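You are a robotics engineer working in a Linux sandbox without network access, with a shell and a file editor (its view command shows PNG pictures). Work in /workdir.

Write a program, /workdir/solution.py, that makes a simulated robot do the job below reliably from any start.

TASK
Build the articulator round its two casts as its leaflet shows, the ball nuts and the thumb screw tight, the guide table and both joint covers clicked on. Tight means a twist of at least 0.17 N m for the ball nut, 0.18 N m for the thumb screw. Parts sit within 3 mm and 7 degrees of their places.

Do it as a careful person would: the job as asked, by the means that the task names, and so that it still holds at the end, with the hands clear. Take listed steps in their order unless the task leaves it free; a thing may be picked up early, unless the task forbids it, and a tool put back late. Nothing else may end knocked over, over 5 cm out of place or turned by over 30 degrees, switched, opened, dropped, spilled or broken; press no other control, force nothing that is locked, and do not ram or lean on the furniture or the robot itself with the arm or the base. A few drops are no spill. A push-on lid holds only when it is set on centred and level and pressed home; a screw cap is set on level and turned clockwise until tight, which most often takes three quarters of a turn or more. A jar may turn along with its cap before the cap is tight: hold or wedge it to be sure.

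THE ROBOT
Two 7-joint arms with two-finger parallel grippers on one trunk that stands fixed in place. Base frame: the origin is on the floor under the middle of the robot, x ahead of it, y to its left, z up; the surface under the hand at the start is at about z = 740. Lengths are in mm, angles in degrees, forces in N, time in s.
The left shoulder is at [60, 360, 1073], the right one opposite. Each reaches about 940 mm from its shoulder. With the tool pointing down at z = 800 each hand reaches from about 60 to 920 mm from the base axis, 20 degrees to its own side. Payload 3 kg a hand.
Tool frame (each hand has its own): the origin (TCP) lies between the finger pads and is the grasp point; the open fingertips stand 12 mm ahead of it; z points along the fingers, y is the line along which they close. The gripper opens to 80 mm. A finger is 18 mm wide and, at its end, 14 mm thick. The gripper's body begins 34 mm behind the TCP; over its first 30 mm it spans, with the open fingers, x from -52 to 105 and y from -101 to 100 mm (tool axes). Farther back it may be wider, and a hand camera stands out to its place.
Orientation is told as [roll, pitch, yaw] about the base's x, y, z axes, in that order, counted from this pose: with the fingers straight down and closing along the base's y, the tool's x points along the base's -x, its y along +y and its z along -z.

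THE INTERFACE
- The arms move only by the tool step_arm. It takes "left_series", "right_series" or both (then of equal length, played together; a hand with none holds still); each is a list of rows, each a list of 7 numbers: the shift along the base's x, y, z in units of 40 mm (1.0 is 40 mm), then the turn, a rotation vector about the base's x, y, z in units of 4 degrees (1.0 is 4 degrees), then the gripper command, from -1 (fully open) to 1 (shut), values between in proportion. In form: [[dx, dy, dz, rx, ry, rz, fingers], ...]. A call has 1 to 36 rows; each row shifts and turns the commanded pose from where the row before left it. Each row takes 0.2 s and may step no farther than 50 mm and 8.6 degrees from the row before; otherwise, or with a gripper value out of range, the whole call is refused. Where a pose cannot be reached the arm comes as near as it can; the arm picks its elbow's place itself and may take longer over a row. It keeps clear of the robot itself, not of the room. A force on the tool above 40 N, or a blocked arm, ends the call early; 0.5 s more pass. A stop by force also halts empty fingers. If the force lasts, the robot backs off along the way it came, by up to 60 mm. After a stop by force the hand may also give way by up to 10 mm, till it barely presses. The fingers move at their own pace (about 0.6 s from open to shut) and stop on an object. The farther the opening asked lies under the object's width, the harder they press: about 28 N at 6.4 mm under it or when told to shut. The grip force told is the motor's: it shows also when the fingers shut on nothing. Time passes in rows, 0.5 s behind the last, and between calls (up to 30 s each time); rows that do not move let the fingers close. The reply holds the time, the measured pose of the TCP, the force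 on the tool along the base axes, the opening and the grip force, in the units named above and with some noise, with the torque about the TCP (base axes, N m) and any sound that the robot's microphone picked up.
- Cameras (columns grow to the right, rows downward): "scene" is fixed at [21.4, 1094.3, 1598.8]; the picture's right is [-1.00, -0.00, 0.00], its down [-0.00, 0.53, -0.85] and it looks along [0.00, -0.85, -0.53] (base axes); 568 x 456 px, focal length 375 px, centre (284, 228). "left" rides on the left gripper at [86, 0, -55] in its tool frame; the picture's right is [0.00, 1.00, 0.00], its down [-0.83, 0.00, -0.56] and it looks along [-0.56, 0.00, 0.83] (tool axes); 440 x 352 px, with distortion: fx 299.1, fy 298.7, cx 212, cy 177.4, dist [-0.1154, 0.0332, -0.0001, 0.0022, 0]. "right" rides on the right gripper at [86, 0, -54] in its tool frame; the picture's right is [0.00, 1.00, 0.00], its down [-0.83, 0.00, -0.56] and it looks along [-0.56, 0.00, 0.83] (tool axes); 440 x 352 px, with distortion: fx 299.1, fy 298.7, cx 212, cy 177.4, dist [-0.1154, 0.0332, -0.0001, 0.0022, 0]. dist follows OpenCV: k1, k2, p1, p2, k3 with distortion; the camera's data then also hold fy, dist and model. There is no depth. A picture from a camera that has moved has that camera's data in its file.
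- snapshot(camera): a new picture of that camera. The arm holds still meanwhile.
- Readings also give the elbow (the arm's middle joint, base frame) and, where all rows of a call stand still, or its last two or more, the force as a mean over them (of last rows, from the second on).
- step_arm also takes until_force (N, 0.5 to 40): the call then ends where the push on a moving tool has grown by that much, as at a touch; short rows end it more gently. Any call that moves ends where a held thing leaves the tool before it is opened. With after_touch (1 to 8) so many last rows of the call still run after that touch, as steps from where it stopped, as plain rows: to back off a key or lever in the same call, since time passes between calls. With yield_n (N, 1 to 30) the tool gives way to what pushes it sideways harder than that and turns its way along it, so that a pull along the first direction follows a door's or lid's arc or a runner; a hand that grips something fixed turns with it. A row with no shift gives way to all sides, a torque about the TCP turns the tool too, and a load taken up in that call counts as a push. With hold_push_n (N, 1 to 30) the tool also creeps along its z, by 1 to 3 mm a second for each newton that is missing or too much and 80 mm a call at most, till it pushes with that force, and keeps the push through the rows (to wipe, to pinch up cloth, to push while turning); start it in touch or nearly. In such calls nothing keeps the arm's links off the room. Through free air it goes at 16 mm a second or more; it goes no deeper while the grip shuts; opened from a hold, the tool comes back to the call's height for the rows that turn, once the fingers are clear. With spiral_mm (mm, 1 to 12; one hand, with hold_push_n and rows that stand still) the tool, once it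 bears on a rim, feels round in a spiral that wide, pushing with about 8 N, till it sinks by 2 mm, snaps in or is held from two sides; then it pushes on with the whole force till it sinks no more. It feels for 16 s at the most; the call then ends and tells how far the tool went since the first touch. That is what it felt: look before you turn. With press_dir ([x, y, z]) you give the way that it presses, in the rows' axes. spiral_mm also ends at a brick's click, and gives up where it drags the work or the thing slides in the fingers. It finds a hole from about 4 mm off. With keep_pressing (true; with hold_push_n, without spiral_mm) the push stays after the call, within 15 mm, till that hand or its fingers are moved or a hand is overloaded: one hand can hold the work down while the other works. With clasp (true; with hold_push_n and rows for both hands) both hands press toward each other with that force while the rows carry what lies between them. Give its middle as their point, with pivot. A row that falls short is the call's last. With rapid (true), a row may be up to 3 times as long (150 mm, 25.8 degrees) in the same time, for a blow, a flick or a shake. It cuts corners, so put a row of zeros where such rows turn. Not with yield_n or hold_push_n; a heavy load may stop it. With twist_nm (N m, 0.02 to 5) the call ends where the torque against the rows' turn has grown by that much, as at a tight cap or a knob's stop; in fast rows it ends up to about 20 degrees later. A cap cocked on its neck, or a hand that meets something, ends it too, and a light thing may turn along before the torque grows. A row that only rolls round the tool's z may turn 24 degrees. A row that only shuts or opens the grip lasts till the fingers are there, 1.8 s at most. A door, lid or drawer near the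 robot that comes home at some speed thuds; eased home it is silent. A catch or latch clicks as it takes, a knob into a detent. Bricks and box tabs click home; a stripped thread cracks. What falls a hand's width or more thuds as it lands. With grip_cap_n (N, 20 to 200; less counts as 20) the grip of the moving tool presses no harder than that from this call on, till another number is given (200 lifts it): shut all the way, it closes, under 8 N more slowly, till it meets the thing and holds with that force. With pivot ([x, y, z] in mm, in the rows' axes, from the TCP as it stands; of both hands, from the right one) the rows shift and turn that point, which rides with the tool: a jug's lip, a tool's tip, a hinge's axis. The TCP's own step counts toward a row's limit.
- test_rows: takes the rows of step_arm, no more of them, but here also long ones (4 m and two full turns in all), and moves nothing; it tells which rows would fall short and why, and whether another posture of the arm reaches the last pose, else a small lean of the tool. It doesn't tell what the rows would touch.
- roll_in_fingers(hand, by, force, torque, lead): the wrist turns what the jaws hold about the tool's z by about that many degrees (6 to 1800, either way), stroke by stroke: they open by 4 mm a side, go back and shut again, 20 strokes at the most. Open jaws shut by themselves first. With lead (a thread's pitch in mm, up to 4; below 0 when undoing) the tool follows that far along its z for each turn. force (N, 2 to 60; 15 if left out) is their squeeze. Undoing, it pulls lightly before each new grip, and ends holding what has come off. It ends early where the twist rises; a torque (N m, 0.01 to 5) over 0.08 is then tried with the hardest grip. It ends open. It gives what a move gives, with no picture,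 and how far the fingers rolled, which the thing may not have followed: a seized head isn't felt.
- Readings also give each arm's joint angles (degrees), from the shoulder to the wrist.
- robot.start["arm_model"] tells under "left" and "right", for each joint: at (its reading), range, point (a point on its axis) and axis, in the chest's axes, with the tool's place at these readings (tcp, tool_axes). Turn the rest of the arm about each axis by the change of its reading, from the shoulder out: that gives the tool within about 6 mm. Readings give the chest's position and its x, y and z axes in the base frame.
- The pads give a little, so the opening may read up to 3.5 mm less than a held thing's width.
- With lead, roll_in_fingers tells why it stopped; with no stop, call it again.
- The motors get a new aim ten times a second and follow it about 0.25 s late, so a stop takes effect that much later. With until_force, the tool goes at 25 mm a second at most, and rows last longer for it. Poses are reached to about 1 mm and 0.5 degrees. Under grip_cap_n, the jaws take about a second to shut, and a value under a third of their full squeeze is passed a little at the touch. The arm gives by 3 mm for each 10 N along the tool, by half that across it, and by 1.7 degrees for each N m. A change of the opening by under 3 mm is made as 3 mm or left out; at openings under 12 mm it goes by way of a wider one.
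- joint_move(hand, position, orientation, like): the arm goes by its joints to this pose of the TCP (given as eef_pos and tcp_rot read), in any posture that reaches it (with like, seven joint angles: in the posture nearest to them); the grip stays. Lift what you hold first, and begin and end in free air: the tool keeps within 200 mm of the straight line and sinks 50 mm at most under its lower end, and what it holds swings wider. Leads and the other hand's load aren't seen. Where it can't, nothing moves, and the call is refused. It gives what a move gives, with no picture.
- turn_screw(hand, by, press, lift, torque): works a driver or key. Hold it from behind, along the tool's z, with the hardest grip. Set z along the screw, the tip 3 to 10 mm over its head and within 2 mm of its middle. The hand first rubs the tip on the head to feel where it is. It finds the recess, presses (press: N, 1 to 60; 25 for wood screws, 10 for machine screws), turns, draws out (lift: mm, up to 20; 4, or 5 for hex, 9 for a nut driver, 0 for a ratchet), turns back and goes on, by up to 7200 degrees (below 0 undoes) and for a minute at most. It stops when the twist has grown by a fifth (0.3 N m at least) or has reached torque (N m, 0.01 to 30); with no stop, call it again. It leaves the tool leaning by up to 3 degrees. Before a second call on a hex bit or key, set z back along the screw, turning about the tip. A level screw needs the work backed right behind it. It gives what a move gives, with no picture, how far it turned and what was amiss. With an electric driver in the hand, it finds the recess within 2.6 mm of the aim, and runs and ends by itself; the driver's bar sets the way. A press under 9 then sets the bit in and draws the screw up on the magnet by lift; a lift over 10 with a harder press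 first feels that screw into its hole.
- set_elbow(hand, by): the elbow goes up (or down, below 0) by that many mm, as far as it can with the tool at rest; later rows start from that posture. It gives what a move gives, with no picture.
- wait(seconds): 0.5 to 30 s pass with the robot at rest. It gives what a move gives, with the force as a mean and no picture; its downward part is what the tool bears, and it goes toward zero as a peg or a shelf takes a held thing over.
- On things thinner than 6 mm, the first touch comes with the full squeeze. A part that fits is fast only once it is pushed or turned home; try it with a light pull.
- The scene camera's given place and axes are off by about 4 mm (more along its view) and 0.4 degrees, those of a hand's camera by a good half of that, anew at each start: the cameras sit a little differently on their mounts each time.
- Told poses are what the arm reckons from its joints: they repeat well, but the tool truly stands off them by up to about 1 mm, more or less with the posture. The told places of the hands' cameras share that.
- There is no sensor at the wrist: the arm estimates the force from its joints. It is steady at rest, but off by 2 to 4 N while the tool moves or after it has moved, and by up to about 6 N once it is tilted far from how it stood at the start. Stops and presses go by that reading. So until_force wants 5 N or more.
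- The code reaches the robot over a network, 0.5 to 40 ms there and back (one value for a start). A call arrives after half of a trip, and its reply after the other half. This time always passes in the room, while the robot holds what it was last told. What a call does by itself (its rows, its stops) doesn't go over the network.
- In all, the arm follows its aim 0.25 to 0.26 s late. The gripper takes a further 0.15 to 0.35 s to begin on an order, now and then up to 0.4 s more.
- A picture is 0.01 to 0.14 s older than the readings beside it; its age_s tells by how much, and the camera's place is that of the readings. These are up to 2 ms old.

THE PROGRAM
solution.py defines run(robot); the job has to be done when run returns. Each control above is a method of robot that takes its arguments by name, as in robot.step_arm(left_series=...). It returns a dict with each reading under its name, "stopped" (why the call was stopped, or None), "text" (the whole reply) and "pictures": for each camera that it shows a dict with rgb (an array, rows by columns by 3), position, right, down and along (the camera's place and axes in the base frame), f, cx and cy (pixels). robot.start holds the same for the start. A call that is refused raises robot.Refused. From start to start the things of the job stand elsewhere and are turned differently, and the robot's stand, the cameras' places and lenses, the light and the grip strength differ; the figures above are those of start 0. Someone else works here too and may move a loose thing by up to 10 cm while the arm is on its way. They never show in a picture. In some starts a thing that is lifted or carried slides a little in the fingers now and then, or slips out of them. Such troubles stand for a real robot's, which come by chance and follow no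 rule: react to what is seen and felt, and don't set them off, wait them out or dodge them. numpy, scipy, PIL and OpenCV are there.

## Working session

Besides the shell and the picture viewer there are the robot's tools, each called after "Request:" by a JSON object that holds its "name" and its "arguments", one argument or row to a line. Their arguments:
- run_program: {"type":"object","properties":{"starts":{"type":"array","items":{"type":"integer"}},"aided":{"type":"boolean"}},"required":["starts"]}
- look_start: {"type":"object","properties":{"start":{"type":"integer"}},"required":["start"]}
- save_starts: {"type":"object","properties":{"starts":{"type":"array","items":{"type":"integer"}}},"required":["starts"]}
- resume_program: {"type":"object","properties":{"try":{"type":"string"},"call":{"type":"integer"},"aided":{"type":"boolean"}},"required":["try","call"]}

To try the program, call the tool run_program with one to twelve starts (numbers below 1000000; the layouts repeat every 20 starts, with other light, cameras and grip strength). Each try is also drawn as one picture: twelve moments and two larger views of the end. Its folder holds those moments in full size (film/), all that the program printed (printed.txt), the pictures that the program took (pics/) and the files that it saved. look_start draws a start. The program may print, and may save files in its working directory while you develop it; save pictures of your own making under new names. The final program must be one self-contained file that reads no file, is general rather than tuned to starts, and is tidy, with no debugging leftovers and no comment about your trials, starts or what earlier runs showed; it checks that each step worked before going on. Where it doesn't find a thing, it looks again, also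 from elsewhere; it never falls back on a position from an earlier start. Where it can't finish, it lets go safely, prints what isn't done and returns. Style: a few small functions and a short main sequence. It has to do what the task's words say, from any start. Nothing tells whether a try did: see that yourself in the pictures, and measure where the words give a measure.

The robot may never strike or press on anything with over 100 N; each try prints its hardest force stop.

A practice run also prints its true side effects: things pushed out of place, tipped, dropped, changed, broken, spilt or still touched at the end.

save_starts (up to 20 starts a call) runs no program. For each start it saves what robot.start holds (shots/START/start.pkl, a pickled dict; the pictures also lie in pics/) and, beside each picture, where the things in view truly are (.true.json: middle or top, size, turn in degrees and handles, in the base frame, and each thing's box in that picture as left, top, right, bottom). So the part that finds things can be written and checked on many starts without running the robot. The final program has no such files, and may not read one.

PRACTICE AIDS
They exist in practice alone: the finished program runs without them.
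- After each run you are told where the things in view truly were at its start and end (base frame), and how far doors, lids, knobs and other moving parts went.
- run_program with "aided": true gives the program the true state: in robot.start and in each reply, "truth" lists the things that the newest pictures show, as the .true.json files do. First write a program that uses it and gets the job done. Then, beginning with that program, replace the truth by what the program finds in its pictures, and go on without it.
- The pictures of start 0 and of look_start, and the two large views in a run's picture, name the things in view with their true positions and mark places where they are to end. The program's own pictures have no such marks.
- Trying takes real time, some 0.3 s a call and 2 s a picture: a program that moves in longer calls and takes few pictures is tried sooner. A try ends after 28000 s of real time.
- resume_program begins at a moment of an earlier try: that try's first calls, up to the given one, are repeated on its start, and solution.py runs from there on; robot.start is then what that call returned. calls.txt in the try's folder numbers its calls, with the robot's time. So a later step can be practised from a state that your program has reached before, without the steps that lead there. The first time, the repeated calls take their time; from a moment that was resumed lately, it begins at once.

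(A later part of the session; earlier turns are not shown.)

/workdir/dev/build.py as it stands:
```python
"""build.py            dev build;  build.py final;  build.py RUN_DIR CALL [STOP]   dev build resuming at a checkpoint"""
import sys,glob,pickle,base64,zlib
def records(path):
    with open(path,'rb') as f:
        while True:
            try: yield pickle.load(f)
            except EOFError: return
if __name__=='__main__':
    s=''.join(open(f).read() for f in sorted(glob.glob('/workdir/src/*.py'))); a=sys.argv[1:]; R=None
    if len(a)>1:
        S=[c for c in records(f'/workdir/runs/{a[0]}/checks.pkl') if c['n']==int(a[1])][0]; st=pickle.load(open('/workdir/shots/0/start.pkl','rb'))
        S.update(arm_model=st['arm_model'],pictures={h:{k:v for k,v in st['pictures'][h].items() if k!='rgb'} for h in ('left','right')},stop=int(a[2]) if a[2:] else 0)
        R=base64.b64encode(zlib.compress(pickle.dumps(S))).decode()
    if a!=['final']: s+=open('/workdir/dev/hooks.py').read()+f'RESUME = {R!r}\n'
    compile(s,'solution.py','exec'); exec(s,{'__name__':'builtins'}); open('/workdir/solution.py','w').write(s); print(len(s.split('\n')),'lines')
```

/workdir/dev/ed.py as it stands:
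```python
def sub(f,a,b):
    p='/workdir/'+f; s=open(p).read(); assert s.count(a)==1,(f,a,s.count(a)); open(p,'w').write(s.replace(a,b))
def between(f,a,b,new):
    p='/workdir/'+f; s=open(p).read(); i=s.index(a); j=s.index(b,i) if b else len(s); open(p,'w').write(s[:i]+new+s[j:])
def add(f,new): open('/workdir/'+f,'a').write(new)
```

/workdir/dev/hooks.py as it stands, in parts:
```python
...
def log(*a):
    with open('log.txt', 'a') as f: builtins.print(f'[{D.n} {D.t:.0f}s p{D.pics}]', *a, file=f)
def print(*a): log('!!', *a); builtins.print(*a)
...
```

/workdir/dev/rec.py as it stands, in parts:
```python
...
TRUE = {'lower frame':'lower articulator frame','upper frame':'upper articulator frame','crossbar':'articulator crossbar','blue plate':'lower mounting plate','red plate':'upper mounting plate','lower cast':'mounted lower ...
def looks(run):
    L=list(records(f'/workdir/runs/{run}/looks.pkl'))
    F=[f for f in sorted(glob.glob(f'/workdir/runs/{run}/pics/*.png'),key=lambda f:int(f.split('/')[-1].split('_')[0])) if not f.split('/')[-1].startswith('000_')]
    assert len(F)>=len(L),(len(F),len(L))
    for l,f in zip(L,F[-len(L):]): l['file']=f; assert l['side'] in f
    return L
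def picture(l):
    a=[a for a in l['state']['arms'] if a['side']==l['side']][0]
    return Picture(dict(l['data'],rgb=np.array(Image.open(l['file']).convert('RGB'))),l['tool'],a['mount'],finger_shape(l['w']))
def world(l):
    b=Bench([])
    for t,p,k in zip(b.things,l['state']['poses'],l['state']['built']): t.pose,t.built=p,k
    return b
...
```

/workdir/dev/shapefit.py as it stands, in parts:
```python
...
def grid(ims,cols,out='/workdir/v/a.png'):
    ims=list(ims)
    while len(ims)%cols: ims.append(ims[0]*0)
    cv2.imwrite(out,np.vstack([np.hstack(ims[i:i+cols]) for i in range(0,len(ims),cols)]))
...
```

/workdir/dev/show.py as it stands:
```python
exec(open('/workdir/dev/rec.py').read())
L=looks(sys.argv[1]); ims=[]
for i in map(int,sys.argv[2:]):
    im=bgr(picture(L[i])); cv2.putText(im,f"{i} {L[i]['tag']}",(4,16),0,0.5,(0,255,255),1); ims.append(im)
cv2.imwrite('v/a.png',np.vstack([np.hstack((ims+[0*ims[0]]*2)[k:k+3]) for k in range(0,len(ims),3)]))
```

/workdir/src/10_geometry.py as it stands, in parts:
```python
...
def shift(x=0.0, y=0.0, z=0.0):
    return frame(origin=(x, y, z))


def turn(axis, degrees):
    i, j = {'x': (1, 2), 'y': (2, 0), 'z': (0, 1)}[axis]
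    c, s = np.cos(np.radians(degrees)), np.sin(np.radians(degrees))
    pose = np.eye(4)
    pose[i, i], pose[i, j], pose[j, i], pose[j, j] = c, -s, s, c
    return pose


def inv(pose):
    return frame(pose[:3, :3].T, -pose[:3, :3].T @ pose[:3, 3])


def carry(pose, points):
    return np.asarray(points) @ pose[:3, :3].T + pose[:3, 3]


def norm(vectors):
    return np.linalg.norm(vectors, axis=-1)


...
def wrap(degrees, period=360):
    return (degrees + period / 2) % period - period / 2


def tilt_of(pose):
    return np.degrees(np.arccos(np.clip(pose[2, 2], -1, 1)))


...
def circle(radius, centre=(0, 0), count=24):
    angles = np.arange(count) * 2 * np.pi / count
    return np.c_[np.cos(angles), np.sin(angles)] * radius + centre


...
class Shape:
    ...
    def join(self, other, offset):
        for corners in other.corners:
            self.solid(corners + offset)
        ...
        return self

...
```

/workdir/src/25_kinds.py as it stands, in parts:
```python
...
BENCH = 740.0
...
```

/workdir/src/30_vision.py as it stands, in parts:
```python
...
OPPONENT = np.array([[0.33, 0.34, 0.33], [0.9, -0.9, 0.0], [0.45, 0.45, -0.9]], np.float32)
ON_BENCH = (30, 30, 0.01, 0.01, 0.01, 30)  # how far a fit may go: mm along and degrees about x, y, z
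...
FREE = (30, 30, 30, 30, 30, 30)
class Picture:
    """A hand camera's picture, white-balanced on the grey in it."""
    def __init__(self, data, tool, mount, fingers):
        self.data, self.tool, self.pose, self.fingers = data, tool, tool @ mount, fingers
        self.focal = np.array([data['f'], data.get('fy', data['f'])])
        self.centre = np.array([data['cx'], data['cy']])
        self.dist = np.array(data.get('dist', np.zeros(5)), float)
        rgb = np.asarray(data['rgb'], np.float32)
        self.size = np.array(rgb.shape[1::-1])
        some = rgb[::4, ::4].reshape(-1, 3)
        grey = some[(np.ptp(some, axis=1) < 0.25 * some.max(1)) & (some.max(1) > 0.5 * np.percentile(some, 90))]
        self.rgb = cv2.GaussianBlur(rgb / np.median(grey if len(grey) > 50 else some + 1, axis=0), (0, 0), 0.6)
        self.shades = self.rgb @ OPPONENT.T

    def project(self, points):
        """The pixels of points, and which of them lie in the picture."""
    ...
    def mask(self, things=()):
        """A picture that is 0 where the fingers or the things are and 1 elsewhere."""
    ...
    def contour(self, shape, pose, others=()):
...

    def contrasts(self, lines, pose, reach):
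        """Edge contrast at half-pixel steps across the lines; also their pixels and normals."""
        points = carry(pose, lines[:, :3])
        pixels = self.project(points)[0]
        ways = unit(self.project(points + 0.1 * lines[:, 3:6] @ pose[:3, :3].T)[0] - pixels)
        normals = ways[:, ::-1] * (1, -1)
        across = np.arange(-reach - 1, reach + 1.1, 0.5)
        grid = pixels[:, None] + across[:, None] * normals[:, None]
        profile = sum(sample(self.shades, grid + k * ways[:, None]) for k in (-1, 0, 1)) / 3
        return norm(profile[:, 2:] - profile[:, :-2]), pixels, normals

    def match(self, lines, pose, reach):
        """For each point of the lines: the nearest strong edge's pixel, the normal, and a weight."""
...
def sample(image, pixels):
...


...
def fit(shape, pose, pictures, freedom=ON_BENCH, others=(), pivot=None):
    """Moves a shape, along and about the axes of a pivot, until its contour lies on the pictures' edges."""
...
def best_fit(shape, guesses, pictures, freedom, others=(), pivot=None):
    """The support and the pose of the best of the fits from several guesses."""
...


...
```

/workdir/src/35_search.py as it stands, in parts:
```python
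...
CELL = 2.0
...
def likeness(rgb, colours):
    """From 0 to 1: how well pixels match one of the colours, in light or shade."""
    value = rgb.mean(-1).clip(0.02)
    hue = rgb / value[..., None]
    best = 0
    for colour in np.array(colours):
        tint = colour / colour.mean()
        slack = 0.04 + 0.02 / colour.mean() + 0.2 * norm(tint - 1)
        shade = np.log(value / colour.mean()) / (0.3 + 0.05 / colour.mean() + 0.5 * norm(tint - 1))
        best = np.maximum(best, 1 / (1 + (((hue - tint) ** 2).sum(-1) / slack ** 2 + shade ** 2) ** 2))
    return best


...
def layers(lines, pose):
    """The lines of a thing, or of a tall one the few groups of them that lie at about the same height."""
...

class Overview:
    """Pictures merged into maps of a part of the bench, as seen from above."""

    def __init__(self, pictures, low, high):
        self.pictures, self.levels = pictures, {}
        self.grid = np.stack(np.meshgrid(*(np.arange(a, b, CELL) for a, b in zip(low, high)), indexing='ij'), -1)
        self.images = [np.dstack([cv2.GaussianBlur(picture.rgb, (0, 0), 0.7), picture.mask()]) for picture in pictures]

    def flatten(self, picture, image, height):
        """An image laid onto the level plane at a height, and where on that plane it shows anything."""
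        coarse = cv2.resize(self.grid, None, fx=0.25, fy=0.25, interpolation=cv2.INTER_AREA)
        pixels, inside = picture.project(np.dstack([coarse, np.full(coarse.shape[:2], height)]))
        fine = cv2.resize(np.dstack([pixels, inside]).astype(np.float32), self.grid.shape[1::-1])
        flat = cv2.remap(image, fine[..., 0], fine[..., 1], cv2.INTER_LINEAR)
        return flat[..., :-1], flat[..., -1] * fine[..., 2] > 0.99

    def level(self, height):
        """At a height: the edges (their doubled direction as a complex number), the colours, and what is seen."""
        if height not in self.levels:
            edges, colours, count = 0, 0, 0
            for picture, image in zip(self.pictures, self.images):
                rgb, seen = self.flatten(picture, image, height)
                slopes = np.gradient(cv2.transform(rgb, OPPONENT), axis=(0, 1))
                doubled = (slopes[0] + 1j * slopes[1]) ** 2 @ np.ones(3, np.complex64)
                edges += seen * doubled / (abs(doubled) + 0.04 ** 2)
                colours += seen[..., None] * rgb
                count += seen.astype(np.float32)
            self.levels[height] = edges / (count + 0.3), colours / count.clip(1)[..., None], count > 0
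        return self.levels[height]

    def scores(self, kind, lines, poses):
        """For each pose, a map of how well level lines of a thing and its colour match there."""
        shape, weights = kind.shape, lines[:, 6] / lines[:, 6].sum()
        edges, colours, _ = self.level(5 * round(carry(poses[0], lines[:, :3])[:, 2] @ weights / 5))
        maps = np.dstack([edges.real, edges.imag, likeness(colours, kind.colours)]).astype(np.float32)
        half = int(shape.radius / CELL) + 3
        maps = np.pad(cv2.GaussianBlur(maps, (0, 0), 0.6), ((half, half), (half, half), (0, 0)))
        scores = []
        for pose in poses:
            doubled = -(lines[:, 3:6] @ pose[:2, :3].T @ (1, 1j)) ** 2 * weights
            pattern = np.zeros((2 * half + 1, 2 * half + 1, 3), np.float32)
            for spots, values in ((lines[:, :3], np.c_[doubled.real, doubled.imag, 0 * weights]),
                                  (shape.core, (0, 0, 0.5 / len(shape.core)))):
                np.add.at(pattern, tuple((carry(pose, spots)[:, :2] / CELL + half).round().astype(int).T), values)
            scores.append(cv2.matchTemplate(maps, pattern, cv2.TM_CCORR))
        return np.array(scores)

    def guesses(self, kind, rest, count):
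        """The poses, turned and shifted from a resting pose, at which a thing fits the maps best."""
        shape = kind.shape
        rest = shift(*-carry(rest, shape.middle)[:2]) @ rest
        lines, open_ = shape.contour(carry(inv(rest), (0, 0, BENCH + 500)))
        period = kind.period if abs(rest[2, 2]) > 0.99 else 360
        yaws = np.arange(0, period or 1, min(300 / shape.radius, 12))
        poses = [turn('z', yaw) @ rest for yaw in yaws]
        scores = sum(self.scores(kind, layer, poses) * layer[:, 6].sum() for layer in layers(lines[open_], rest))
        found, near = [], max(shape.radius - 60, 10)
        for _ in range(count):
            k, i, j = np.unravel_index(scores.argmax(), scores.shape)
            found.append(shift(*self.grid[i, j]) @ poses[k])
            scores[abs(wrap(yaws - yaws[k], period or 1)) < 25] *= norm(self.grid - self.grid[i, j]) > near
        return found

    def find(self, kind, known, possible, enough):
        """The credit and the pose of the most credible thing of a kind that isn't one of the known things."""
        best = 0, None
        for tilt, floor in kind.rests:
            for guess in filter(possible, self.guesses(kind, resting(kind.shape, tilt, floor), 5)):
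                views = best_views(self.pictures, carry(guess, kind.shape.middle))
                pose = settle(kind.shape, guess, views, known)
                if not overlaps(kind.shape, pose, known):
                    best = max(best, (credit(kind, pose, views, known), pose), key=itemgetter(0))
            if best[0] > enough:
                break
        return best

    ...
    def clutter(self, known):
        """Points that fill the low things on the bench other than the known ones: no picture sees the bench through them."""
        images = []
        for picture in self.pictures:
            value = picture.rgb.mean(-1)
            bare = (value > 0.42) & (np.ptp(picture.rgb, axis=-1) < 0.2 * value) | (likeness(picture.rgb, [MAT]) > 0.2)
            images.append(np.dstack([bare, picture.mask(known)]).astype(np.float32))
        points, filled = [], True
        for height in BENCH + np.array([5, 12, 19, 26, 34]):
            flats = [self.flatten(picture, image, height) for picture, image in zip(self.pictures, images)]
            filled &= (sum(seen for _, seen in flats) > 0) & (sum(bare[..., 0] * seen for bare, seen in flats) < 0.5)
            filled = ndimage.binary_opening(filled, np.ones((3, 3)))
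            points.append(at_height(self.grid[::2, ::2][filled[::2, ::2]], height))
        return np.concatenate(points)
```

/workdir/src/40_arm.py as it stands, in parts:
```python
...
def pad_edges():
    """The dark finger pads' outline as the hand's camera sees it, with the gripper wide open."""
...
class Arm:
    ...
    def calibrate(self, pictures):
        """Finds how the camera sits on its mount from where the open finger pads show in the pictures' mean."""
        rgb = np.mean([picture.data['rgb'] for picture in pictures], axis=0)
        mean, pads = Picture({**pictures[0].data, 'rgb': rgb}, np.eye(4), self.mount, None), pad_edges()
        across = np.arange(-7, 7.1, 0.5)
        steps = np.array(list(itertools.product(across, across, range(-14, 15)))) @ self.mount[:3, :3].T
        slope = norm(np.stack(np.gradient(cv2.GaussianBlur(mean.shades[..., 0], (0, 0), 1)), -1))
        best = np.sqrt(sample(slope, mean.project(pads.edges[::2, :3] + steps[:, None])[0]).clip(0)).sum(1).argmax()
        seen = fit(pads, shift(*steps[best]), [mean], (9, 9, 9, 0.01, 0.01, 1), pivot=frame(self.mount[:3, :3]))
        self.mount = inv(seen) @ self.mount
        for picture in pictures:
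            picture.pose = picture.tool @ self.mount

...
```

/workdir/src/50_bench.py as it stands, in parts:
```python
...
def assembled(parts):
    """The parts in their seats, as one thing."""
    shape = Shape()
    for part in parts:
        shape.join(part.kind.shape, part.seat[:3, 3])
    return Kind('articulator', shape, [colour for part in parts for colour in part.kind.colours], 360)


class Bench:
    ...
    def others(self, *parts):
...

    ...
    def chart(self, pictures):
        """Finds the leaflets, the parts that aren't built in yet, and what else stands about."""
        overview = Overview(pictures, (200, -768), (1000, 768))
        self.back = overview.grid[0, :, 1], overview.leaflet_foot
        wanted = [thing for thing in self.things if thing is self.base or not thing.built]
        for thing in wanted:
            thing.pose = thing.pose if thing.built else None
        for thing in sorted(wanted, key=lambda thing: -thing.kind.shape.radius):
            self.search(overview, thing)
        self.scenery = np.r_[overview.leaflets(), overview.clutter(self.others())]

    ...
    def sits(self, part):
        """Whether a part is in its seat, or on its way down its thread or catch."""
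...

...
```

```bash
cd /workdir && python3 - <<'E'
exec(open('/workdir/dev/ed.py').read())
sub('src/30_vision.py','''        self.shades = self.rgb @ OPPONENT.T
''','')
sub('src/30_vision.py','profile = sum(sample(self.shades, grid + k * ways[:, None]) for k in (-1, 0, 1)) / 3','profile = sum(sample(self.rgb, grid + k * ways[:, None]) for k in (-1, 0, 1)) @ OPPONENT.T / 3')
between('src/40_arm.py',"        rgb = np.mean([picture","        seen = fit(pads",'''        rgb = sum(np.float32(picture.data['rgb']) for picture in pictures) / len(pictures)
        mean, pads = Picture({**pictures[0].data, 'rgb': rgb}, np.eye(4), self.mount, None), pad_edges()
        across = np.arange(-7, 7.1, 0.5)
        steps = np.array(list(itertools.product(across, across, range(-14, 15)))) @ self.mount[:3, :3].T
        slope = norm(np.stack(np.gradient(cv2.GaussianBlur(mean.rgb.mean(-1), (0, 0), 1)), -1))
        best = np.argmax([np.sqrt(sample(slope, mean.project(pads.edges[::2, :3] + some[:, None])[0]).clip(0)).sum(1)
                          for some in np.split(steps, len(across))])
''')
between('src/35_search.py','''        self.grid = np.stack''','    def flatten','''        axes = [np.arange(a, b, CELL, np.float32) for a, b in zip(low, high)]
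        self.grid = np.stack(np.meshgrid(*axes, indexing='ij'), -1)
        self.masks = [picture.mask() for picture in pictures]

''')
sub('src/35_search.py','''            for picture, image in zip(self.pictures, self.images):
                rgb, seen = self.flatten(picture, image, height)
''','''            for picture, mask in zip(self.pictures, self.masks):
                rgb, seen = self.flatten(picture, np.dstack([cv2.GaussianBlur(picture.rgb, (0, 0), 0.7), mask]), height)
''')
sub('src/35_search.py','''self.levels[height] = edges / (count + 0.3), colours / count.clip(1)[..., None], count > 0
        return self.levels[height]''','''edges, colours = edges / (count + 0.3), colours / count.clip(1)[..., None]
            self.levels[height] = np.dstack([edges.real, edges.imag, colours]).astype(np.float16)
        return np.dsplit(self.levels[height].astype(np.float32), [2])''')
sub('src/35_search.py','''At a height: the edges (their doubled direction as a complex number), the colours, and what is seen.''','''The edges at a height, as vectors of their doubled direction, and the colours there.''')
between('src/35_search.py','    def scores(','    def find(','''    def scores(self, kind, lines, poses):
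        """Yields for each pose a map of how well some level lines of a thing and its colour match."""
        shape, weights = kind.shape, lines[:, 6]
        edges, colours = self.level(5 * round(np.average(carry(poses[0], lines[:, :3])[:, 2], weights=weights) / 5))
        maps = np.dstack([edges, likeness(colours, kind.colours)])
        half = int(shape.radius / CELL) + 3
        maps = np.pad(cv2.GaussianBlur(maps, (0, 0), 0.6), ((half, half), (half, half), (0, 0)))
        for pose in poses:
            doubled = -(lines[:, 3:6] @ pose[:2, :3].T @ (1, 1j)) ** 2 * weights
            pattern = np.zeros((2 * half + 1, 2 * half + 1, 3), np.float32)
            for spots, values in ((lines[:, :3], np.c_[doubled.real, doubled.imag, 0 * weights]),
                                  (shape.core, (0, 0, 0.5 * weights.sum() / len(shape.core)))):
                np.add.at(pattern, tuple((carry(pose, spots)[:, :2] / CELL + half).round().astype(int).T), values)
            yield cv2.matchTemplate(maps, pattern, cv2.TM_CCORR)

    def guesses(self, kind, rest, count):
        """The poses, turned and shifted from a resting pose, at which a thing fits the maps best."""
        shape = kind.shape
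        rest = shift(*-carry(rest, shape.middle)[:2]) @ rest
        lines, open_ = shape.contour(carry(inv(rest), (0, 0, BENCH + 500)))
        period = (kind.period if abs(rest[2, 2]) > 0.99 else 360) or 1
        yaws = np.arange(0, period, min(300 / shape.radius, 12))
        poses = [turn('z', yaw) @ rest for yaw in yaws]
        scores = map(sum, zip(*(self.scores(kind, layer, poses) for layer in layers(lines[open_], rest))))
        matches = [(score[cell], self.grid[cell], yaw) for yaw, score in zip(yaws, scores) for cell in peaks(score, count)]
        found, near = [], max(shape.radius - 60, 10)
        for _, spot, yaw in sorted(matches, key=itemgetter(0), reverse=True):
            if all(norm(spot - other) > near or abs(wrap(yaw - turned, period)) >= 25 for other, turned in found[:count]):
                found.append((spot, yaw))
        return [shift(*spot) @ turn('z', yaw) @ rest for spot, yaw in found[:count]]

''')
sub('src/35_search.py','class Overview:','''def peaks(score, count):
    """The cells of a map's highest peaks."""
    score = score.copy()
    for _ in range(count):
        column, row = cv2.minMaxLoc(score)[3]
        cv2.circle(score, (column, row), 5, 0, -1)
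        yield row, column


class Overview:''')
sub('src/35_search.py','for colour in np.array(colours):','for colour in np.float32(colours):')
between('src/35_search.py','''            images.append(np.dstack([bare''','''            filled = ndimage.binary_opening''','''            images.append(np.dstack([bare, picture.mask(known)]))
        points, filled = [], True
        for height in BENCH + np.array([5, 12, 19, 26, 34]):
            flats = (self.flatten(picture, np.float32(image), height) for picture, image in zip(self.pictures, images))
            sights, bare_sights = sum(np.array([seen, bare[..., 0] * seen]) for bare, seen in flats)
            filled &= (sights > 0) & (bare_sights < 0.5)
''')
sub('src/50_bench.py','(200, -768), (1000, 768)','(200, -704), (1000, 576)')
sub('src/50_bench.py',"[colour for part in parts for colour in part.kind.colours]","list({colour for part in parts for colour in part.kind.colours})")
E
OMP_NUM_THREADS=1 python3 dev/t_mem.py; cut -c1-170 runs/033_start108/log.txt | grep -v "recheck\|picked\|confirm" | sed -n '/==== lower cast/,/==== upper cast/p;/==== ball nut/,$p' | head -90
```

```text
loaded 80 MB ['VmRSS:\t   82944 kB\n', 'Threads:\t1\n']
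calibrated 136 MB ['VmRSS:\t  134852 kB\n', 'Threads:\t1\n']
charted 203 MB ['VmRSS:\t  169200 kB\n', 'Threads:\t2\n']
skins 203 MB ['VmRSS:\t  169328 kB\n', 'Threads:\t2\n']
[85 143s p34] ==== lower cast real 875
[85 143s p34]   pick left lean 0 at [ 0.  5. 19.] room 7.0 80
[93 164s p38]   regard 0.61 was 0.59 d [ 0.3 -0.  -0.5] [ 0.  -0.1 -0. ]  w 65.3 TRUE d[1.2 0.4 0.3] yaw 0 tilt 0
[95 168s p38]   down [ 0.4 -0.3 -0.2] F [0.8 1.  1.3]
[102 179s p40]   frame left 0.54 [583.6   8.5 740. ] yaw -90.3 tilt 0.0 TRUE d[1.8 0.5 0. ] yaw 0 tilt 0
[102 179s p40]   verify c0.32 [ 0.8  0.9 -3.4] yaw 0.0 tilt 3.2 TRUE d[1.3 0.5 0.3] yaw 0 tilt 0
[102 179s p40] !! Lower cast: it does not sit in its place.
[102 179s p40] free_hands
[105 184s p40] relocate
[124 227s p49]   find lower cast 0.45 [583.   8. 766.] yaw -90.0 tilt 0.0
[128 242s p51]   frame right 0.48 [585.1   9.2 740. ] yaw -90.3 tilt 0.0 TRUE d[ 0.2 -0.2  0. ] yaw 0 tilt 0
[128 242s p51]   verify c0.46 [ 0.3 -1.2 -0. ] yaw 0.4 tilt 0.0 TRUE d[-0.3 -0.2  0.3] yaw 0 tilt 0
[128 242s p51] ==== wax bite real 960
[128 242s p51]   pick right lean 0 at [22.8  4.  13. ] room 10.0 36
[130 249s p52] !! Wax bite: the wax bite is not where it lay.
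[130 249s p52] free_hands
[133 253s p52] relocate
[146 292s p58]   find wax bite 0.51 [727.  15. 740.] yaw -119.3 tilt 0.0
[150 316s p60]   frame left 0.53 [584.2   9.2 740. ] yaw -90.1 tilt 0.0 TRUE d[ 1.2 -0.2  0. ] yaw 0 tilt 0
[150 316s p60]   pick left lean 0 at [ -7.5 -19.2  13. ] room 2.1 36
[159 334s p64]   regard 0.71 was 0.66 d [ 0.4 -0.2 -0.2] [ 0.   0.6 -0. ]  w 15.8 TRUE d[ 1.  -0.2  0.8] yaw 0 tilt 0
[161 339s p64]   down [ 0.6 -1.  -0.6] F [ 1.9  1.4 -0.1]
[168 350s p66]   frame left 0.54 [584.2   9.3 740. ] yaw -90.1 tilt 0.0 TRUE d[ 1.1 -0.3  0. ] yaw 0 tilt 0
[168 350s p66]   verify c0.55 [ 0.6  0.  -0. ] yaw 0.7 tilt 0.0 TRUE d[ 0.5 -1.3 -0.3] yaw 0 tilt 0
[168 350s p66] ==== upper cast real 1058
[264 548s p100] ==== ball nut real 1308
[264 548s p100]   pick left lean 0 at [ 0.  0. 15.] room 10.0 45
[272 563s p104]   regard 0.61 was 0.45 d [-0.   0.  -0.5] [ 0. -0. -0.]  w 22.8 TRUE d[0.8 0.8 1.3] yaw 0 tilt 0
[274 568s p104]   down [ 0.8  0.3 -0.7] F [ 1.8 -0.3 -0.5]
[277 570s p105]     t 131 0.13 sw 1.0 z-0.0 F12 est -89.4 -90.0 
[282 578s p105]     t R
[285 584s p106]     t 401 -0.02 sw 0.0 z0.9 F9 est -89.4 -90.0 
[290 592s p106]     t R
[293 599s p107]     t 671 0.08 sw 0.0 z0.8 F11 est -89.4 -90.0 
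[298 607s p107]     t R
[301 612s p108]     t 941 -0.03 sw 0.0 z0.3 F9 est -89.4 -90.0 
[306 619s p108]     t R
[309 623s p109]     t 1211 0.21 sw 0.0 z0.7 F8 est -89.4 -90.0 
[314 631s p109]     t R
[317 636s p110]     t 1481 -0.11 sw 0.0 z0.6 F10 est -89.4 -90.0 
[322 643s p110]     t R
[325 647s p111]     t 1751 -0.05 sw 0.5 z0.2 F9 est -88.9 -90.0 
[330 655s p111]     t R
[333 660s p112]     t 2021 -0.04 sw 0.0 z0.2 F8 est -88.9 -91.0 
[338 668s p112]     t R
[341 671s p113]     t 2070 -0.18 sw -2.0 z-0.1 F10 est -90.9 -91.0 
[344 673s p114]     t 2076 0.05 sw 0.5 z-0.1 F14 est -90.4 -91.0 
[346 674s p115]     t 2088 0.07 sw 0.5 z-0.1 F16 est -89.9 -91.0 
[348 676s p116]     t 2100 0.14 sw 0.5 z-0.2 F15 est -89.4 -91.0 
[350 677s p117]     t 2112 -0.15 sw -1.0 z-0.3 F14 est -90.4 -91.0 
[352 678s p118]     t 2124 0.17 sw 0.0 z-0.4 F15 est -90.4 -91.0 
[354 680s p119]     t 2136 -0.26 sw 0.0 z-0.5 F14 est -90.4 -91.0 
[356 681s p120]     t 2148 0.04 sw -0.5 z-0.6 F15 est -90.9 -91.0 
[358 682s p121]     t 2160 0.03 sw 0.0 z-0.7 F16 est -90.9 -91.0 
[360 683s p122]     t 2172 0.14 sw -0.5 z-1.3 F14 est -91.4 -91.0 
[362 685s p123]     t 2184 0.15 sw 0.5 z-2.9 F9 est -90.9 -91.0 
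[367 692s p123]     t R
[370 693s p124]     t 2196 0.11 sw 1.0 z-2.6 F9 est -89.9 -90.0 
[375 701s p124]     t R
[378 702s p125]     t 2208 0.16 sw 2.0 z-2.6 F11 est -87.9 -90.0 
[383 709s p125]     t R
[386 711s p126]     t 2220 0.26 sw 1.5 z-3.1 F10 est -86.4 -90.0 
[391 717s p126]     t R
[394 718s p127]     t 2226 0.07 sw 0.0 z-2.4 F11 est -86.4 -90.0 
[399 724s p127]     t R
[402 726s p128]     t 2238 0.15 sw 0.0 z-3.2 F11 est -86.4 -91.0 
[407 733s p128] !! Ball nut: the fingers lost it while screwing.
[407 733s p128] free_hands
[410 737s p128] relocate
[422 758s p134]   find ball nut 0.38 [652.5  82.3 832.8] yaw -2.2 tilt 0.0
[426 776s p136]   find articulator 0.35 [591.6  26.3 740. ] yaw -89.6 tilt 0.0
[426 776s p136]   frame left 0.47 [591.5  26.3 740. ] yaw -89.6 tilt 0.0 TRUE d[ 1.8 -0.3  0. ] yaw 1 tilt 0
[426 776s p136]   pick left lean 0 at [ 0.  0. 15.] room 10.0 45
[434 795s p140]   regard 0.34 was 0.29 d [-0.  -0.  -0.4] [-0.  0. -0.]  w 22.8 TRUE d[ 1.2 -1.5 -0.6] yaw 0 tilt 12
[434 795s p140] !! Ball nut: the lower frame is not where it stood.
[434 795s p140] free_hands
[436 802s p140]    # stops so far: 1, the hardest at 69 N stopped in row 22 (left hand): the force on the tool passed its limit at 69 N (the readings are from after the s
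[436 802s p140] !! Setting the ball nut down: stopped in row 22 (left hand): the force on the tool passed its limit at 69 N (the readings are from after the stop); the co
[437 803s p140]    # stops so far: 1, the hardest at 69 N
[438 804s p140]    # stops so far: 1, the hardest at 69 N
[439 806s p140]    # stops so far: 1, the hardest at 69 N
[439 806s p140] relocate
[440 810s p140]    # stops so far: 1, the hardest at 69 N
[442 812s p141]    # stops so far: 1, the hardest at 69 N
[444 816s p142]    # stops so far: 1, the hardest at 69 N
[446 818s p143]    # stops so far: 1, the hardest at 69 N
[448 825s p144]    # stops so far: 1, the hardest at 69 N
[450 827s p145]    # stops so far: 1, the hardest at 69 N
[452 834s p146]    # stops so far: 1, the hardest at 69 N
[453 838s p146]    # stops so far: 1, the hardest at 69 N
```

```bash
cd /workdir; grep picked runs/033_start108/log.txt | cut -c1-100; cut -c1-150 runs/033_start106/log.txt | sed -n '/==== ball nut/,$p' | grep "picked\|  t 2[1-9]\|  t 20[5-9]\|stack\|====" | cut -d']' -f2
```

```text
[49 78s p23]   picked w 56.9 29.0 off [ 1.  -0.   0.1] yaw -0.3 tilt 0.0
[71 121s p31]   picked w 28.3 28.1 off [ 0.5  0.  -0.4] yaw 0.0 tilt 0.0
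[91 157s p37]   picked w 65.3 28.3 off [-0.5  0.1  0.1] yaw -0.2 tilt 0.4
[157 330s p63]   picked w 15.8 16.7 off [-0.1  1.7  0.1] yaw 0.8 tilt 0.1
[180 380s p71]   picked w 55.4 28.0 off [ 1.1 -0.4 -0.5] yaw -0.6 tilt 0.2
[197 412s p77]   picked w 56.9 27.6 off [ 1.3  0.  -0.3] yaw -0.2 tilt 0.0
[214 443s p83]   picked w 17.3 27.8 off [-0.2  0.   0.4] yaw 0.0 tilt 0.0
[231 475s p89]   picked w 17.3 28.0 off [ 0.   0.  -0.3] yaw 0.0 tilt 0.0
[253 526s p97]   picked w 21.6 28.3 off [-0.4 -0.1 -0.2] yaw 0.5 tilt 0.3
[270 558s p103]   picked w 22.8 27.7 off [ 0.5  0.  -0.3] yaw 0.0 tilt 0.0
[432 793s p139]   picked w 23.5 27.7 off [ 0.4 -0.   0.1] yaw 0.0 tilt 0.0
[488 954s p161]   picked w 22.8 28.2 off [-0.3 -0.  -0.5] yaw 0.0 tilt 0.0
[574 1091s p180]   picked w 23.5 28.0 off [ 0.7  0.  -0.3] yaw 0.0 tilt 0.0
 ==== ball nut real 1153
   picked w 24.1 31.5 off [0.5 0.  0.3
     t 2070 -0.04 sw 0.0 z0.5 F11 est -91.8 -93.0 
     t 2082 0.09 sw 0.0 z0.2 F17 est -91.8 -93.0 
     t 2094 0.00 sw 0.0 z0.1 F18 est -91.8 -93.0 
     t 2106 -0.14 sw 0.0 z0.0 F16 est -91.8 -93.0 
     t 2118 0.00 sw 0.5 z-0.1 F15 est -91.3 -93.0 
     t 2130 -0.02 sw 0.0 z-0.2 F15 est -91.3 -93.0 
     t 2142 0.08 sw -1.0 z-0.3 F16 est -92.3 -93.0 
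     t 2154 0.00 sw 0.5 z-0.4 F14 est -91.8 -93.0 
     t 2166 0.00 sw 0.0 z-2.1 F12 est -91.8 -93.0 
     t 2178 0.02 sw 0.0 z-1.5 F13 est -91.8 -92.0 
     t 2190 0.15 sw 0.0 z-1.5 F14 est -91.8 -92.0 
     t 2196 0.16 sw -2.5 z-1.6 F14 est -94.3 -95.0 
     t 2202 0.14 sw -3.5 z-1.7 F13 est -97.8 -98.0 TIGHT
 ==== ball nut real 1633
   picked w 24.1 32.5 off [ 0.1 -0.   0.5
     t 2070 -0.02 sw 0.5 z0.1 F14 est -98.8 -98.0 
     t 2082 -0.12 sw 0.0 z0.2 F20 est -98.8 -98.0 
     t 2094 -0.09 sw 0.0 z0.1 F19 est -98.8 -98.0 
     t 2106 -0.09 sw 0.0 z-0.0 F18 est -98.8 -98.0 
     t 2118 -0.09 sw 0.5 z-0.1 F16 est -98.3 -98.0 
     t 2130 -0.03 sw 0.0 z-0.2 F17 est -98.3 -98.0 
     t 2142 0.11 sw 0.0 z-0.2 F18 est -98.3 -98.0 
     t 2148 0.25 sw 0.0 z-0.5 F16 est -98.3 -98.0 
     t 2154 0.41 sw 0.0 z-0.7 F16 est -98.3 -98.0 TIGHT
 ==== upper frame real 2064
   picked w 42.1 31.9 off [-0.   0.1  0.1
   stack yaws [-98.0, 0, 0, 0, 0, 0
 ==== incisal pin real 2105
   picked w 14.4 32.5 off [-0.1  0.  -0.5
 ==== thumb screw real 2167
   picked w 4.3 32.0 off [ 0. -0. -0.
     t 2070 0.09 sw 0.5 z0.6 F10 est -98.2 [-98.0, -1, -1, -2, -3, -6
     t 2110 0.08 sw 0.0 z0.6 F10 est -98.2 [-98.0, -1, -1, -2, -4, -6
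     t 2086 0.05 sw 0.0 z0.5 F18 est -98.2 [-98.0, 0, -1, -2, -3, -5
     t 2098 0.05 sw 0.0 z0.4 F18 est -98.2 [-98.0, 0, -1, -2, -3, -5
     t 2110 0.00 sw 0.0 z0.5 F18 est -98.2 [-98.0, 0, -1, -2, -3, -5
     t 2122 0.05 sw 0.0 z0.6 F18 est -98.2 [-98.0, 0, -1, -2, -3, -5
     t 2134 0.07 sw 0.0 z0.5 F18 est -98.2 [-98.0, 0, -1, -2, -3, -5
     t 2146 0.02 sw -0.5 z0.6 F17 est -98.7 [-98.0, 0, -1, -2, -3, -5
     t 2158 -0.03 sw 0.5 z0.5 F14 est -98.2 [-98.0, 0, -1, -2, -3, -5
     t 2170 0.18 sw -0.5 z0.4 F14 est -98.7 [-98.0, 0, -1, -2, -4, -6
     t 2176 0.25 sw 0.0 z0.4 F16 est -98.7 [-98.0, 0, -1, -2, -4, -6
     t 2182 0.31 sw 0.5 z0.4 F16 est -98.2 [-98.0, 0, -1, -2, -4, -6
     t 2188 0.18 sw -0.5 z0.3 F16 est -98.7 [-98.0, 0, -1, -2, -4, -6
     t 2194 0.24 sw 0.0 z0.2 F16 est -98.7 [-98.0, 0, -1, -2, -4, -6
     t 2200 0.36 sw 0.0 z0.1 F16 est -98.7 [-98.0, 0, -1, -2, -4, -6
     t 2206 0.33 sw 0.0 z0.0 F16 est -98.7 [-98.0, 0, -1, -2, -4, -6
   stack yaws [-98.0, 0, -1, -2, -4, -6
 ==== joint cover real 3046
   picked w 23.8 32.1 off [-0.3  0.   0.2
 ==== joint cover real 3131
   picked w 24.1 32.1 off [ 0.3 -0.  -0.2
```

```bash
cd /workdir && python3 dev/show.py 033_start108 119 121 122 123 125 127
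```

```text
(no output)
```

View /workdir/v/a.png

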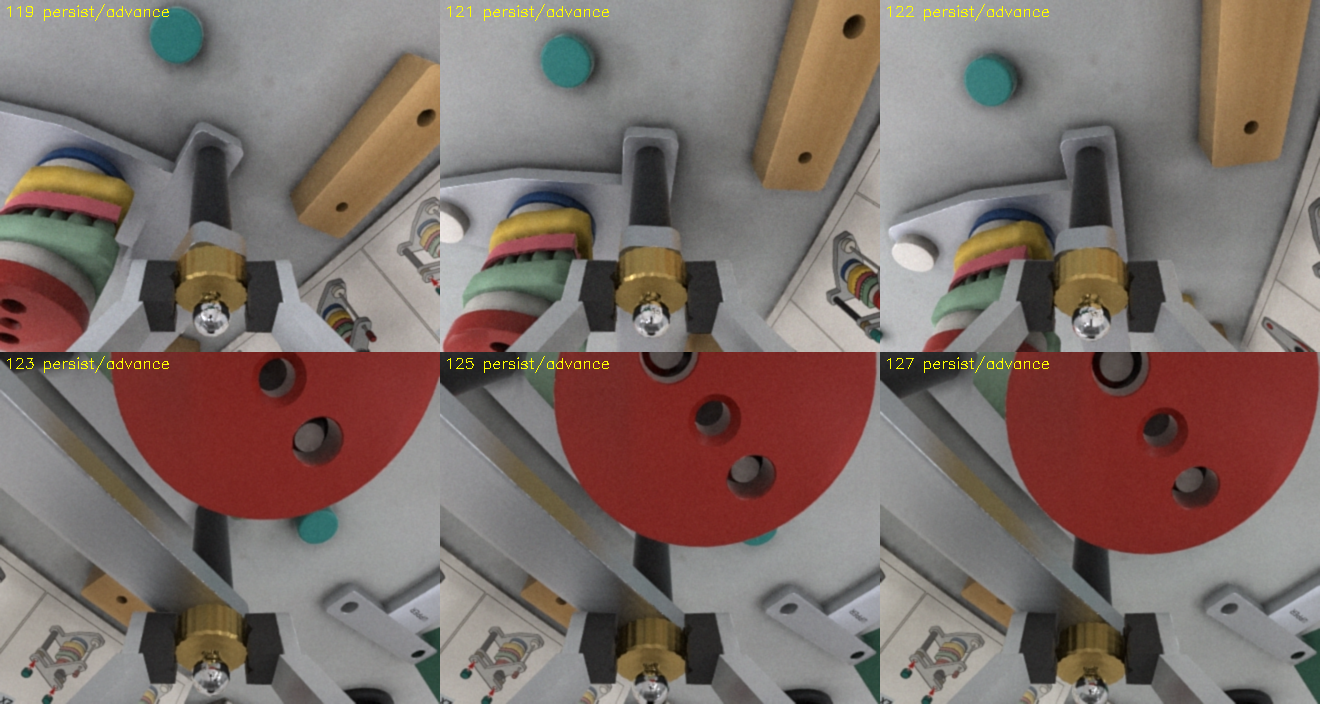

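```bash
cd /workdir && cat > dev/t_nut.py <<'E'
exec(open('/workdir/dev/rec.py').read())
import re
for run in sys.argv[1:]:
    L=list(records(f'/workdir/runs/{run}/looks.pkl')); tw={int(m[1])-1:(int(m[2]),m[3],m[4],m[5]) for m in re.finditer(r'p(\d+)\]\s+t (\d+) (\S+) sw \S+ z(\S+) F(\S+)',open(f'/workdir/runs/{run}/log.txt').read())}
    for part in (11,12,15):
        M=[l for l in L if l['part']==part and ('advance' in l['tag'] or 'set_down' in l['tag'])]; out=[]; y0=None
        for l in M:
            t=min([t for t in l['truth'] if t['name']==('thumb screw' if part==15 else 'ball nut')],key=lambda t:norm(l['tool'][:3,3]-t['centre']),default=None)
            f=[t for t in l['truth'] if t['name']==(TRUE['red plate'] if part==15 else TRUE['lower frame'])]
            if not t or not f: continue
            rel=f[0]['yaw']-t['yaw']
            if 'set_down' in l['tag']: y0=rel; continue
            if l['i'] not in tw or y0 is None: continue
            n,q,z,F=tw[l['i']]; a=n+wrap(rel-y0-n)
            if n>2125 or 2060<n<2075: out.append(f'{n}:{a:.0f}/{q}')
        if out: print(run,part,f'start rel {wrap(y0):.0f} end rel {wrap(rel):.0f}',*out)
E
python3 dev/t_nut.py 033_start106 033_start108 032_start16; python3 -c "
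exec(open('/workdir/dev/rec.py').read())
L=list(records('/workdir/runs/033_start108/looks.pkl')); print([t for t in L[122]['truth'] if 'nut' in t['name']])"
```

```text
033_start106 11 start rel -31 end rel -24 2070:2067/-0.04 2130:2125/-0.02 2142:2137/0.08 2154:2149/0.00 2166:2150/0.00 2178:2150/0.02 2190:2161/0.15 2196:2164/0.16 2202:2167/0.14
033_start106 12 start rel 67 end rel 75 2070:2086/-0.02 2130:2145/-0.03 2142:2157/0.11 2148:2163/0.25 2154:2168/0.41
033_start106 15 start rel 29 end rel 64 2070:2065/0.09 2134:2129/0.07 2146:2141/0.02 2158:2153/-0.03 2170:2164/0.18 2176:2170/0.25 2182:2176/0.31 2188:2180/0.18 2194:2185/0.24 2200:2190/0.36 2206:2195/0.33
033_start108 11 start rel -119 end rel -119 2070:2067/-0.18 2136:2133/-0.26 2148:2145/0.04 2160:2157/0.03 2172:2167/0.14 2184:2168/0.15 2196:2168/0.11 2208:2168/0.16 2220:2168/0.26 2226:2168/0.07 2238:2168/0.15
032_start16 15 start rel 10 end rel 39 2070:2065/0.07 2065:2061/0.01 2062:2059/0.17 2074:2071/0.01 2134:2131/0.00 2146:2142/0.04 2158:2154/0.11 2170:2166/0.20 2176:2172/0.25 2182:2178/0.30 2188:2184/0.36 2194:2189/0.36
[{'name': 'ball nut', 'centre': [647.0, 65.0, 845.0], 'size': [25.0, 25.0, 24.0], 'yaw': 27.0, 'tilt': 0, 'foot_top_z': [833.0, 857.0]}, {'name': 'ball nut', 'centre': [703.0, -108.0, 752.0], 'size': [25.0, 25.0, 24.0], 'yaw': -79.0, 'tilt': 0, 'foot_top_z': [740.0, 764.0]}]
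```

```bash
cd /workdir
cat > dev/t_ver.py <<'E'
exec(open('/workdir/dev/rec.py').read())
for run in sys.argv[1:]:
    L=looks(run); I=[l for l in L if 'inspect' in l['tag']]; out=[]
    for a,c in zip(I[::2],I[1::2]):
        b=world(c); part=b.things[c['part']]
        if not part.built or part.kind.proud: continue
        P=[picture(a),picture(c)]; k=part.kind; O=b.others(part)
        (m0,p0),(m1,p1)=(best_fit(k.shape,[part.pose],P,f,O) for f in (ON_BENCH,FREE))
        bad=[best_fit(k.shape,[part.pose@g],P,ON_BENCH,O)[0] for g in (shift(z=-5),turn('x',8))]
        out.append(f'{k.name[:8]} {m0:.2f}/{m1:.2f} dz{(carry(p1,k.shape.middle)-part.centre)[2]:.1f} t{tilt_of(p1):.0f} ({bad[0]:.2f} {bad[1]:.2f})')
    print(run,' | '.join(out))
E
OMP_NUM_THREADS=1 python3 dev/t_ver.py 030_start16 030_start4 030_start6 033_start106 033_start108
```

```text
030_start16 blue pla 0.73/0.76 dz-0.7 t1 (0.37 0.57) | lower ca 0.60/0.60 dz-1.4 t1 (0.50 0.53) | wax bite 0.67/0.71 dz-0.7 t1 (0.45 0.53) | upper ca 0.68/0.68 dz-0.2 t0 (0.32 0.30) | red plat 0.79/0.79 dz-0.1 t1 (0.28 0.62) | pillar 0.62/0.67 dz-0.8 t0 (0.49 0.29) | pillar 0.65/0.65 dz-0.3 t0 (0.48 0.17) | crossbar 0.67/0.74 dz-2.5 t1 (0.63 0.48) | upper fr 0.64/0.65 dz-0.3 t0 (0.17 0.26) | incisal  0.11/0.11 dz0.5 t1 (0.12 0.04) | incisal  0.70/0.45 dz0.5 t10 (0.36 0.09)
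030_start4 blue pla 0.72/0.73 dz0.5 t1 (0.36 0.59) | lower ca 0.56/0.62 dz-2.9 t6 (0.48 0.48) | wax bite 0.57/0.66 dz-0.8 t2 (0.41 0.51) | upper ca 0.66/0.70 dz0.6 t1 (0.31 0.38) | red plat 0.79/0.80 dz0.2 t1 (0.35 0.52) | pillar 0.72/0.74 dz0.4 t0 (0.56 0.37) | pillar 0.59/0.66 dz1.4 t1 (0.49 0.25) | crossbar 0.61/0.66 dz-1.1 t0 (0.49 0.39)
030_start6 blue pla 0.71/0.71 dz-0.3 t0 (0.35 0.56) | lower ca 0.61/0.63 dz-1.4 t0 (0.49 0.49) | wax bite 0.49/0.49 dz-0.5 t2 (0.44 0.50) | upper ca 0.62/0.62 dz-0.2 t0 (0.31 0.34) | red plat 0.78/0.78 dz-0.1 t0 (0.30 0.59) | pillar 0.72/0.73 dz-0.5 t0 (0.56 0.36) | pillar 0.66/0.66 dz-0.2 t0 (0.50 0.24) | crossbar 0.61/0.64 dz-1.1 t1 (0.43 0.41)
033_start106 blue pla 0.69/0.78 dz-1.3 t1 (0.47 0.56) | lower ca 0.56/0.64 dz-1.8 t1 (0.54 0.50) | wax bite 0.46/0.52 dz-0.8 t3 (0.47 0.48) | upper ca 0.65/0.68 dz-0.5 t1 (0.33 0.27) | red plat 0.79/0.79 dz-0.2 t0 (0.34 0.60) | pillar 0.67/0.68 dz-0.5 t0 (0.53 0.37) | pillar 0.61/0.62 dz-1.1 t0 (0.48 0.17) | crossbar 0.69/0.69 dz-0.2 t1 (0.42 0.43) | upper fr 0.66/0.70 dz-0.7 t0 (0.26 0.29) | incisal  0.64/0.69 dz-0.5 t1 (0.42 0.14)
033_start108 blue pla 0.57/0.66 dz-1.7 t1 (0.42 0.50) | lower ca 0.46/0.62 dz-3.5 t3 (0.55 0.47) | lower ca 0.51/0.56 dz-2.4 t1 (0.47 0.43) | wax bite 0.59/0.71 dz-1.3 t1 (0.43 0.52) | upper ca 0.60/0.60 dz-0.2 t1 (0.30 0.24) | red plat 0.76/0.76 dz-0.1 t0 (0.29 0.46) | pillar 0.55/0.66 dz-1.3 t1 (0.52 0.32) | pillar 0.59/0.62 dz-0.8 t1 (0.45 0.22) | crossbar 0.62/0.63 dz-0.7 t1 (0.41 0.38)
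```

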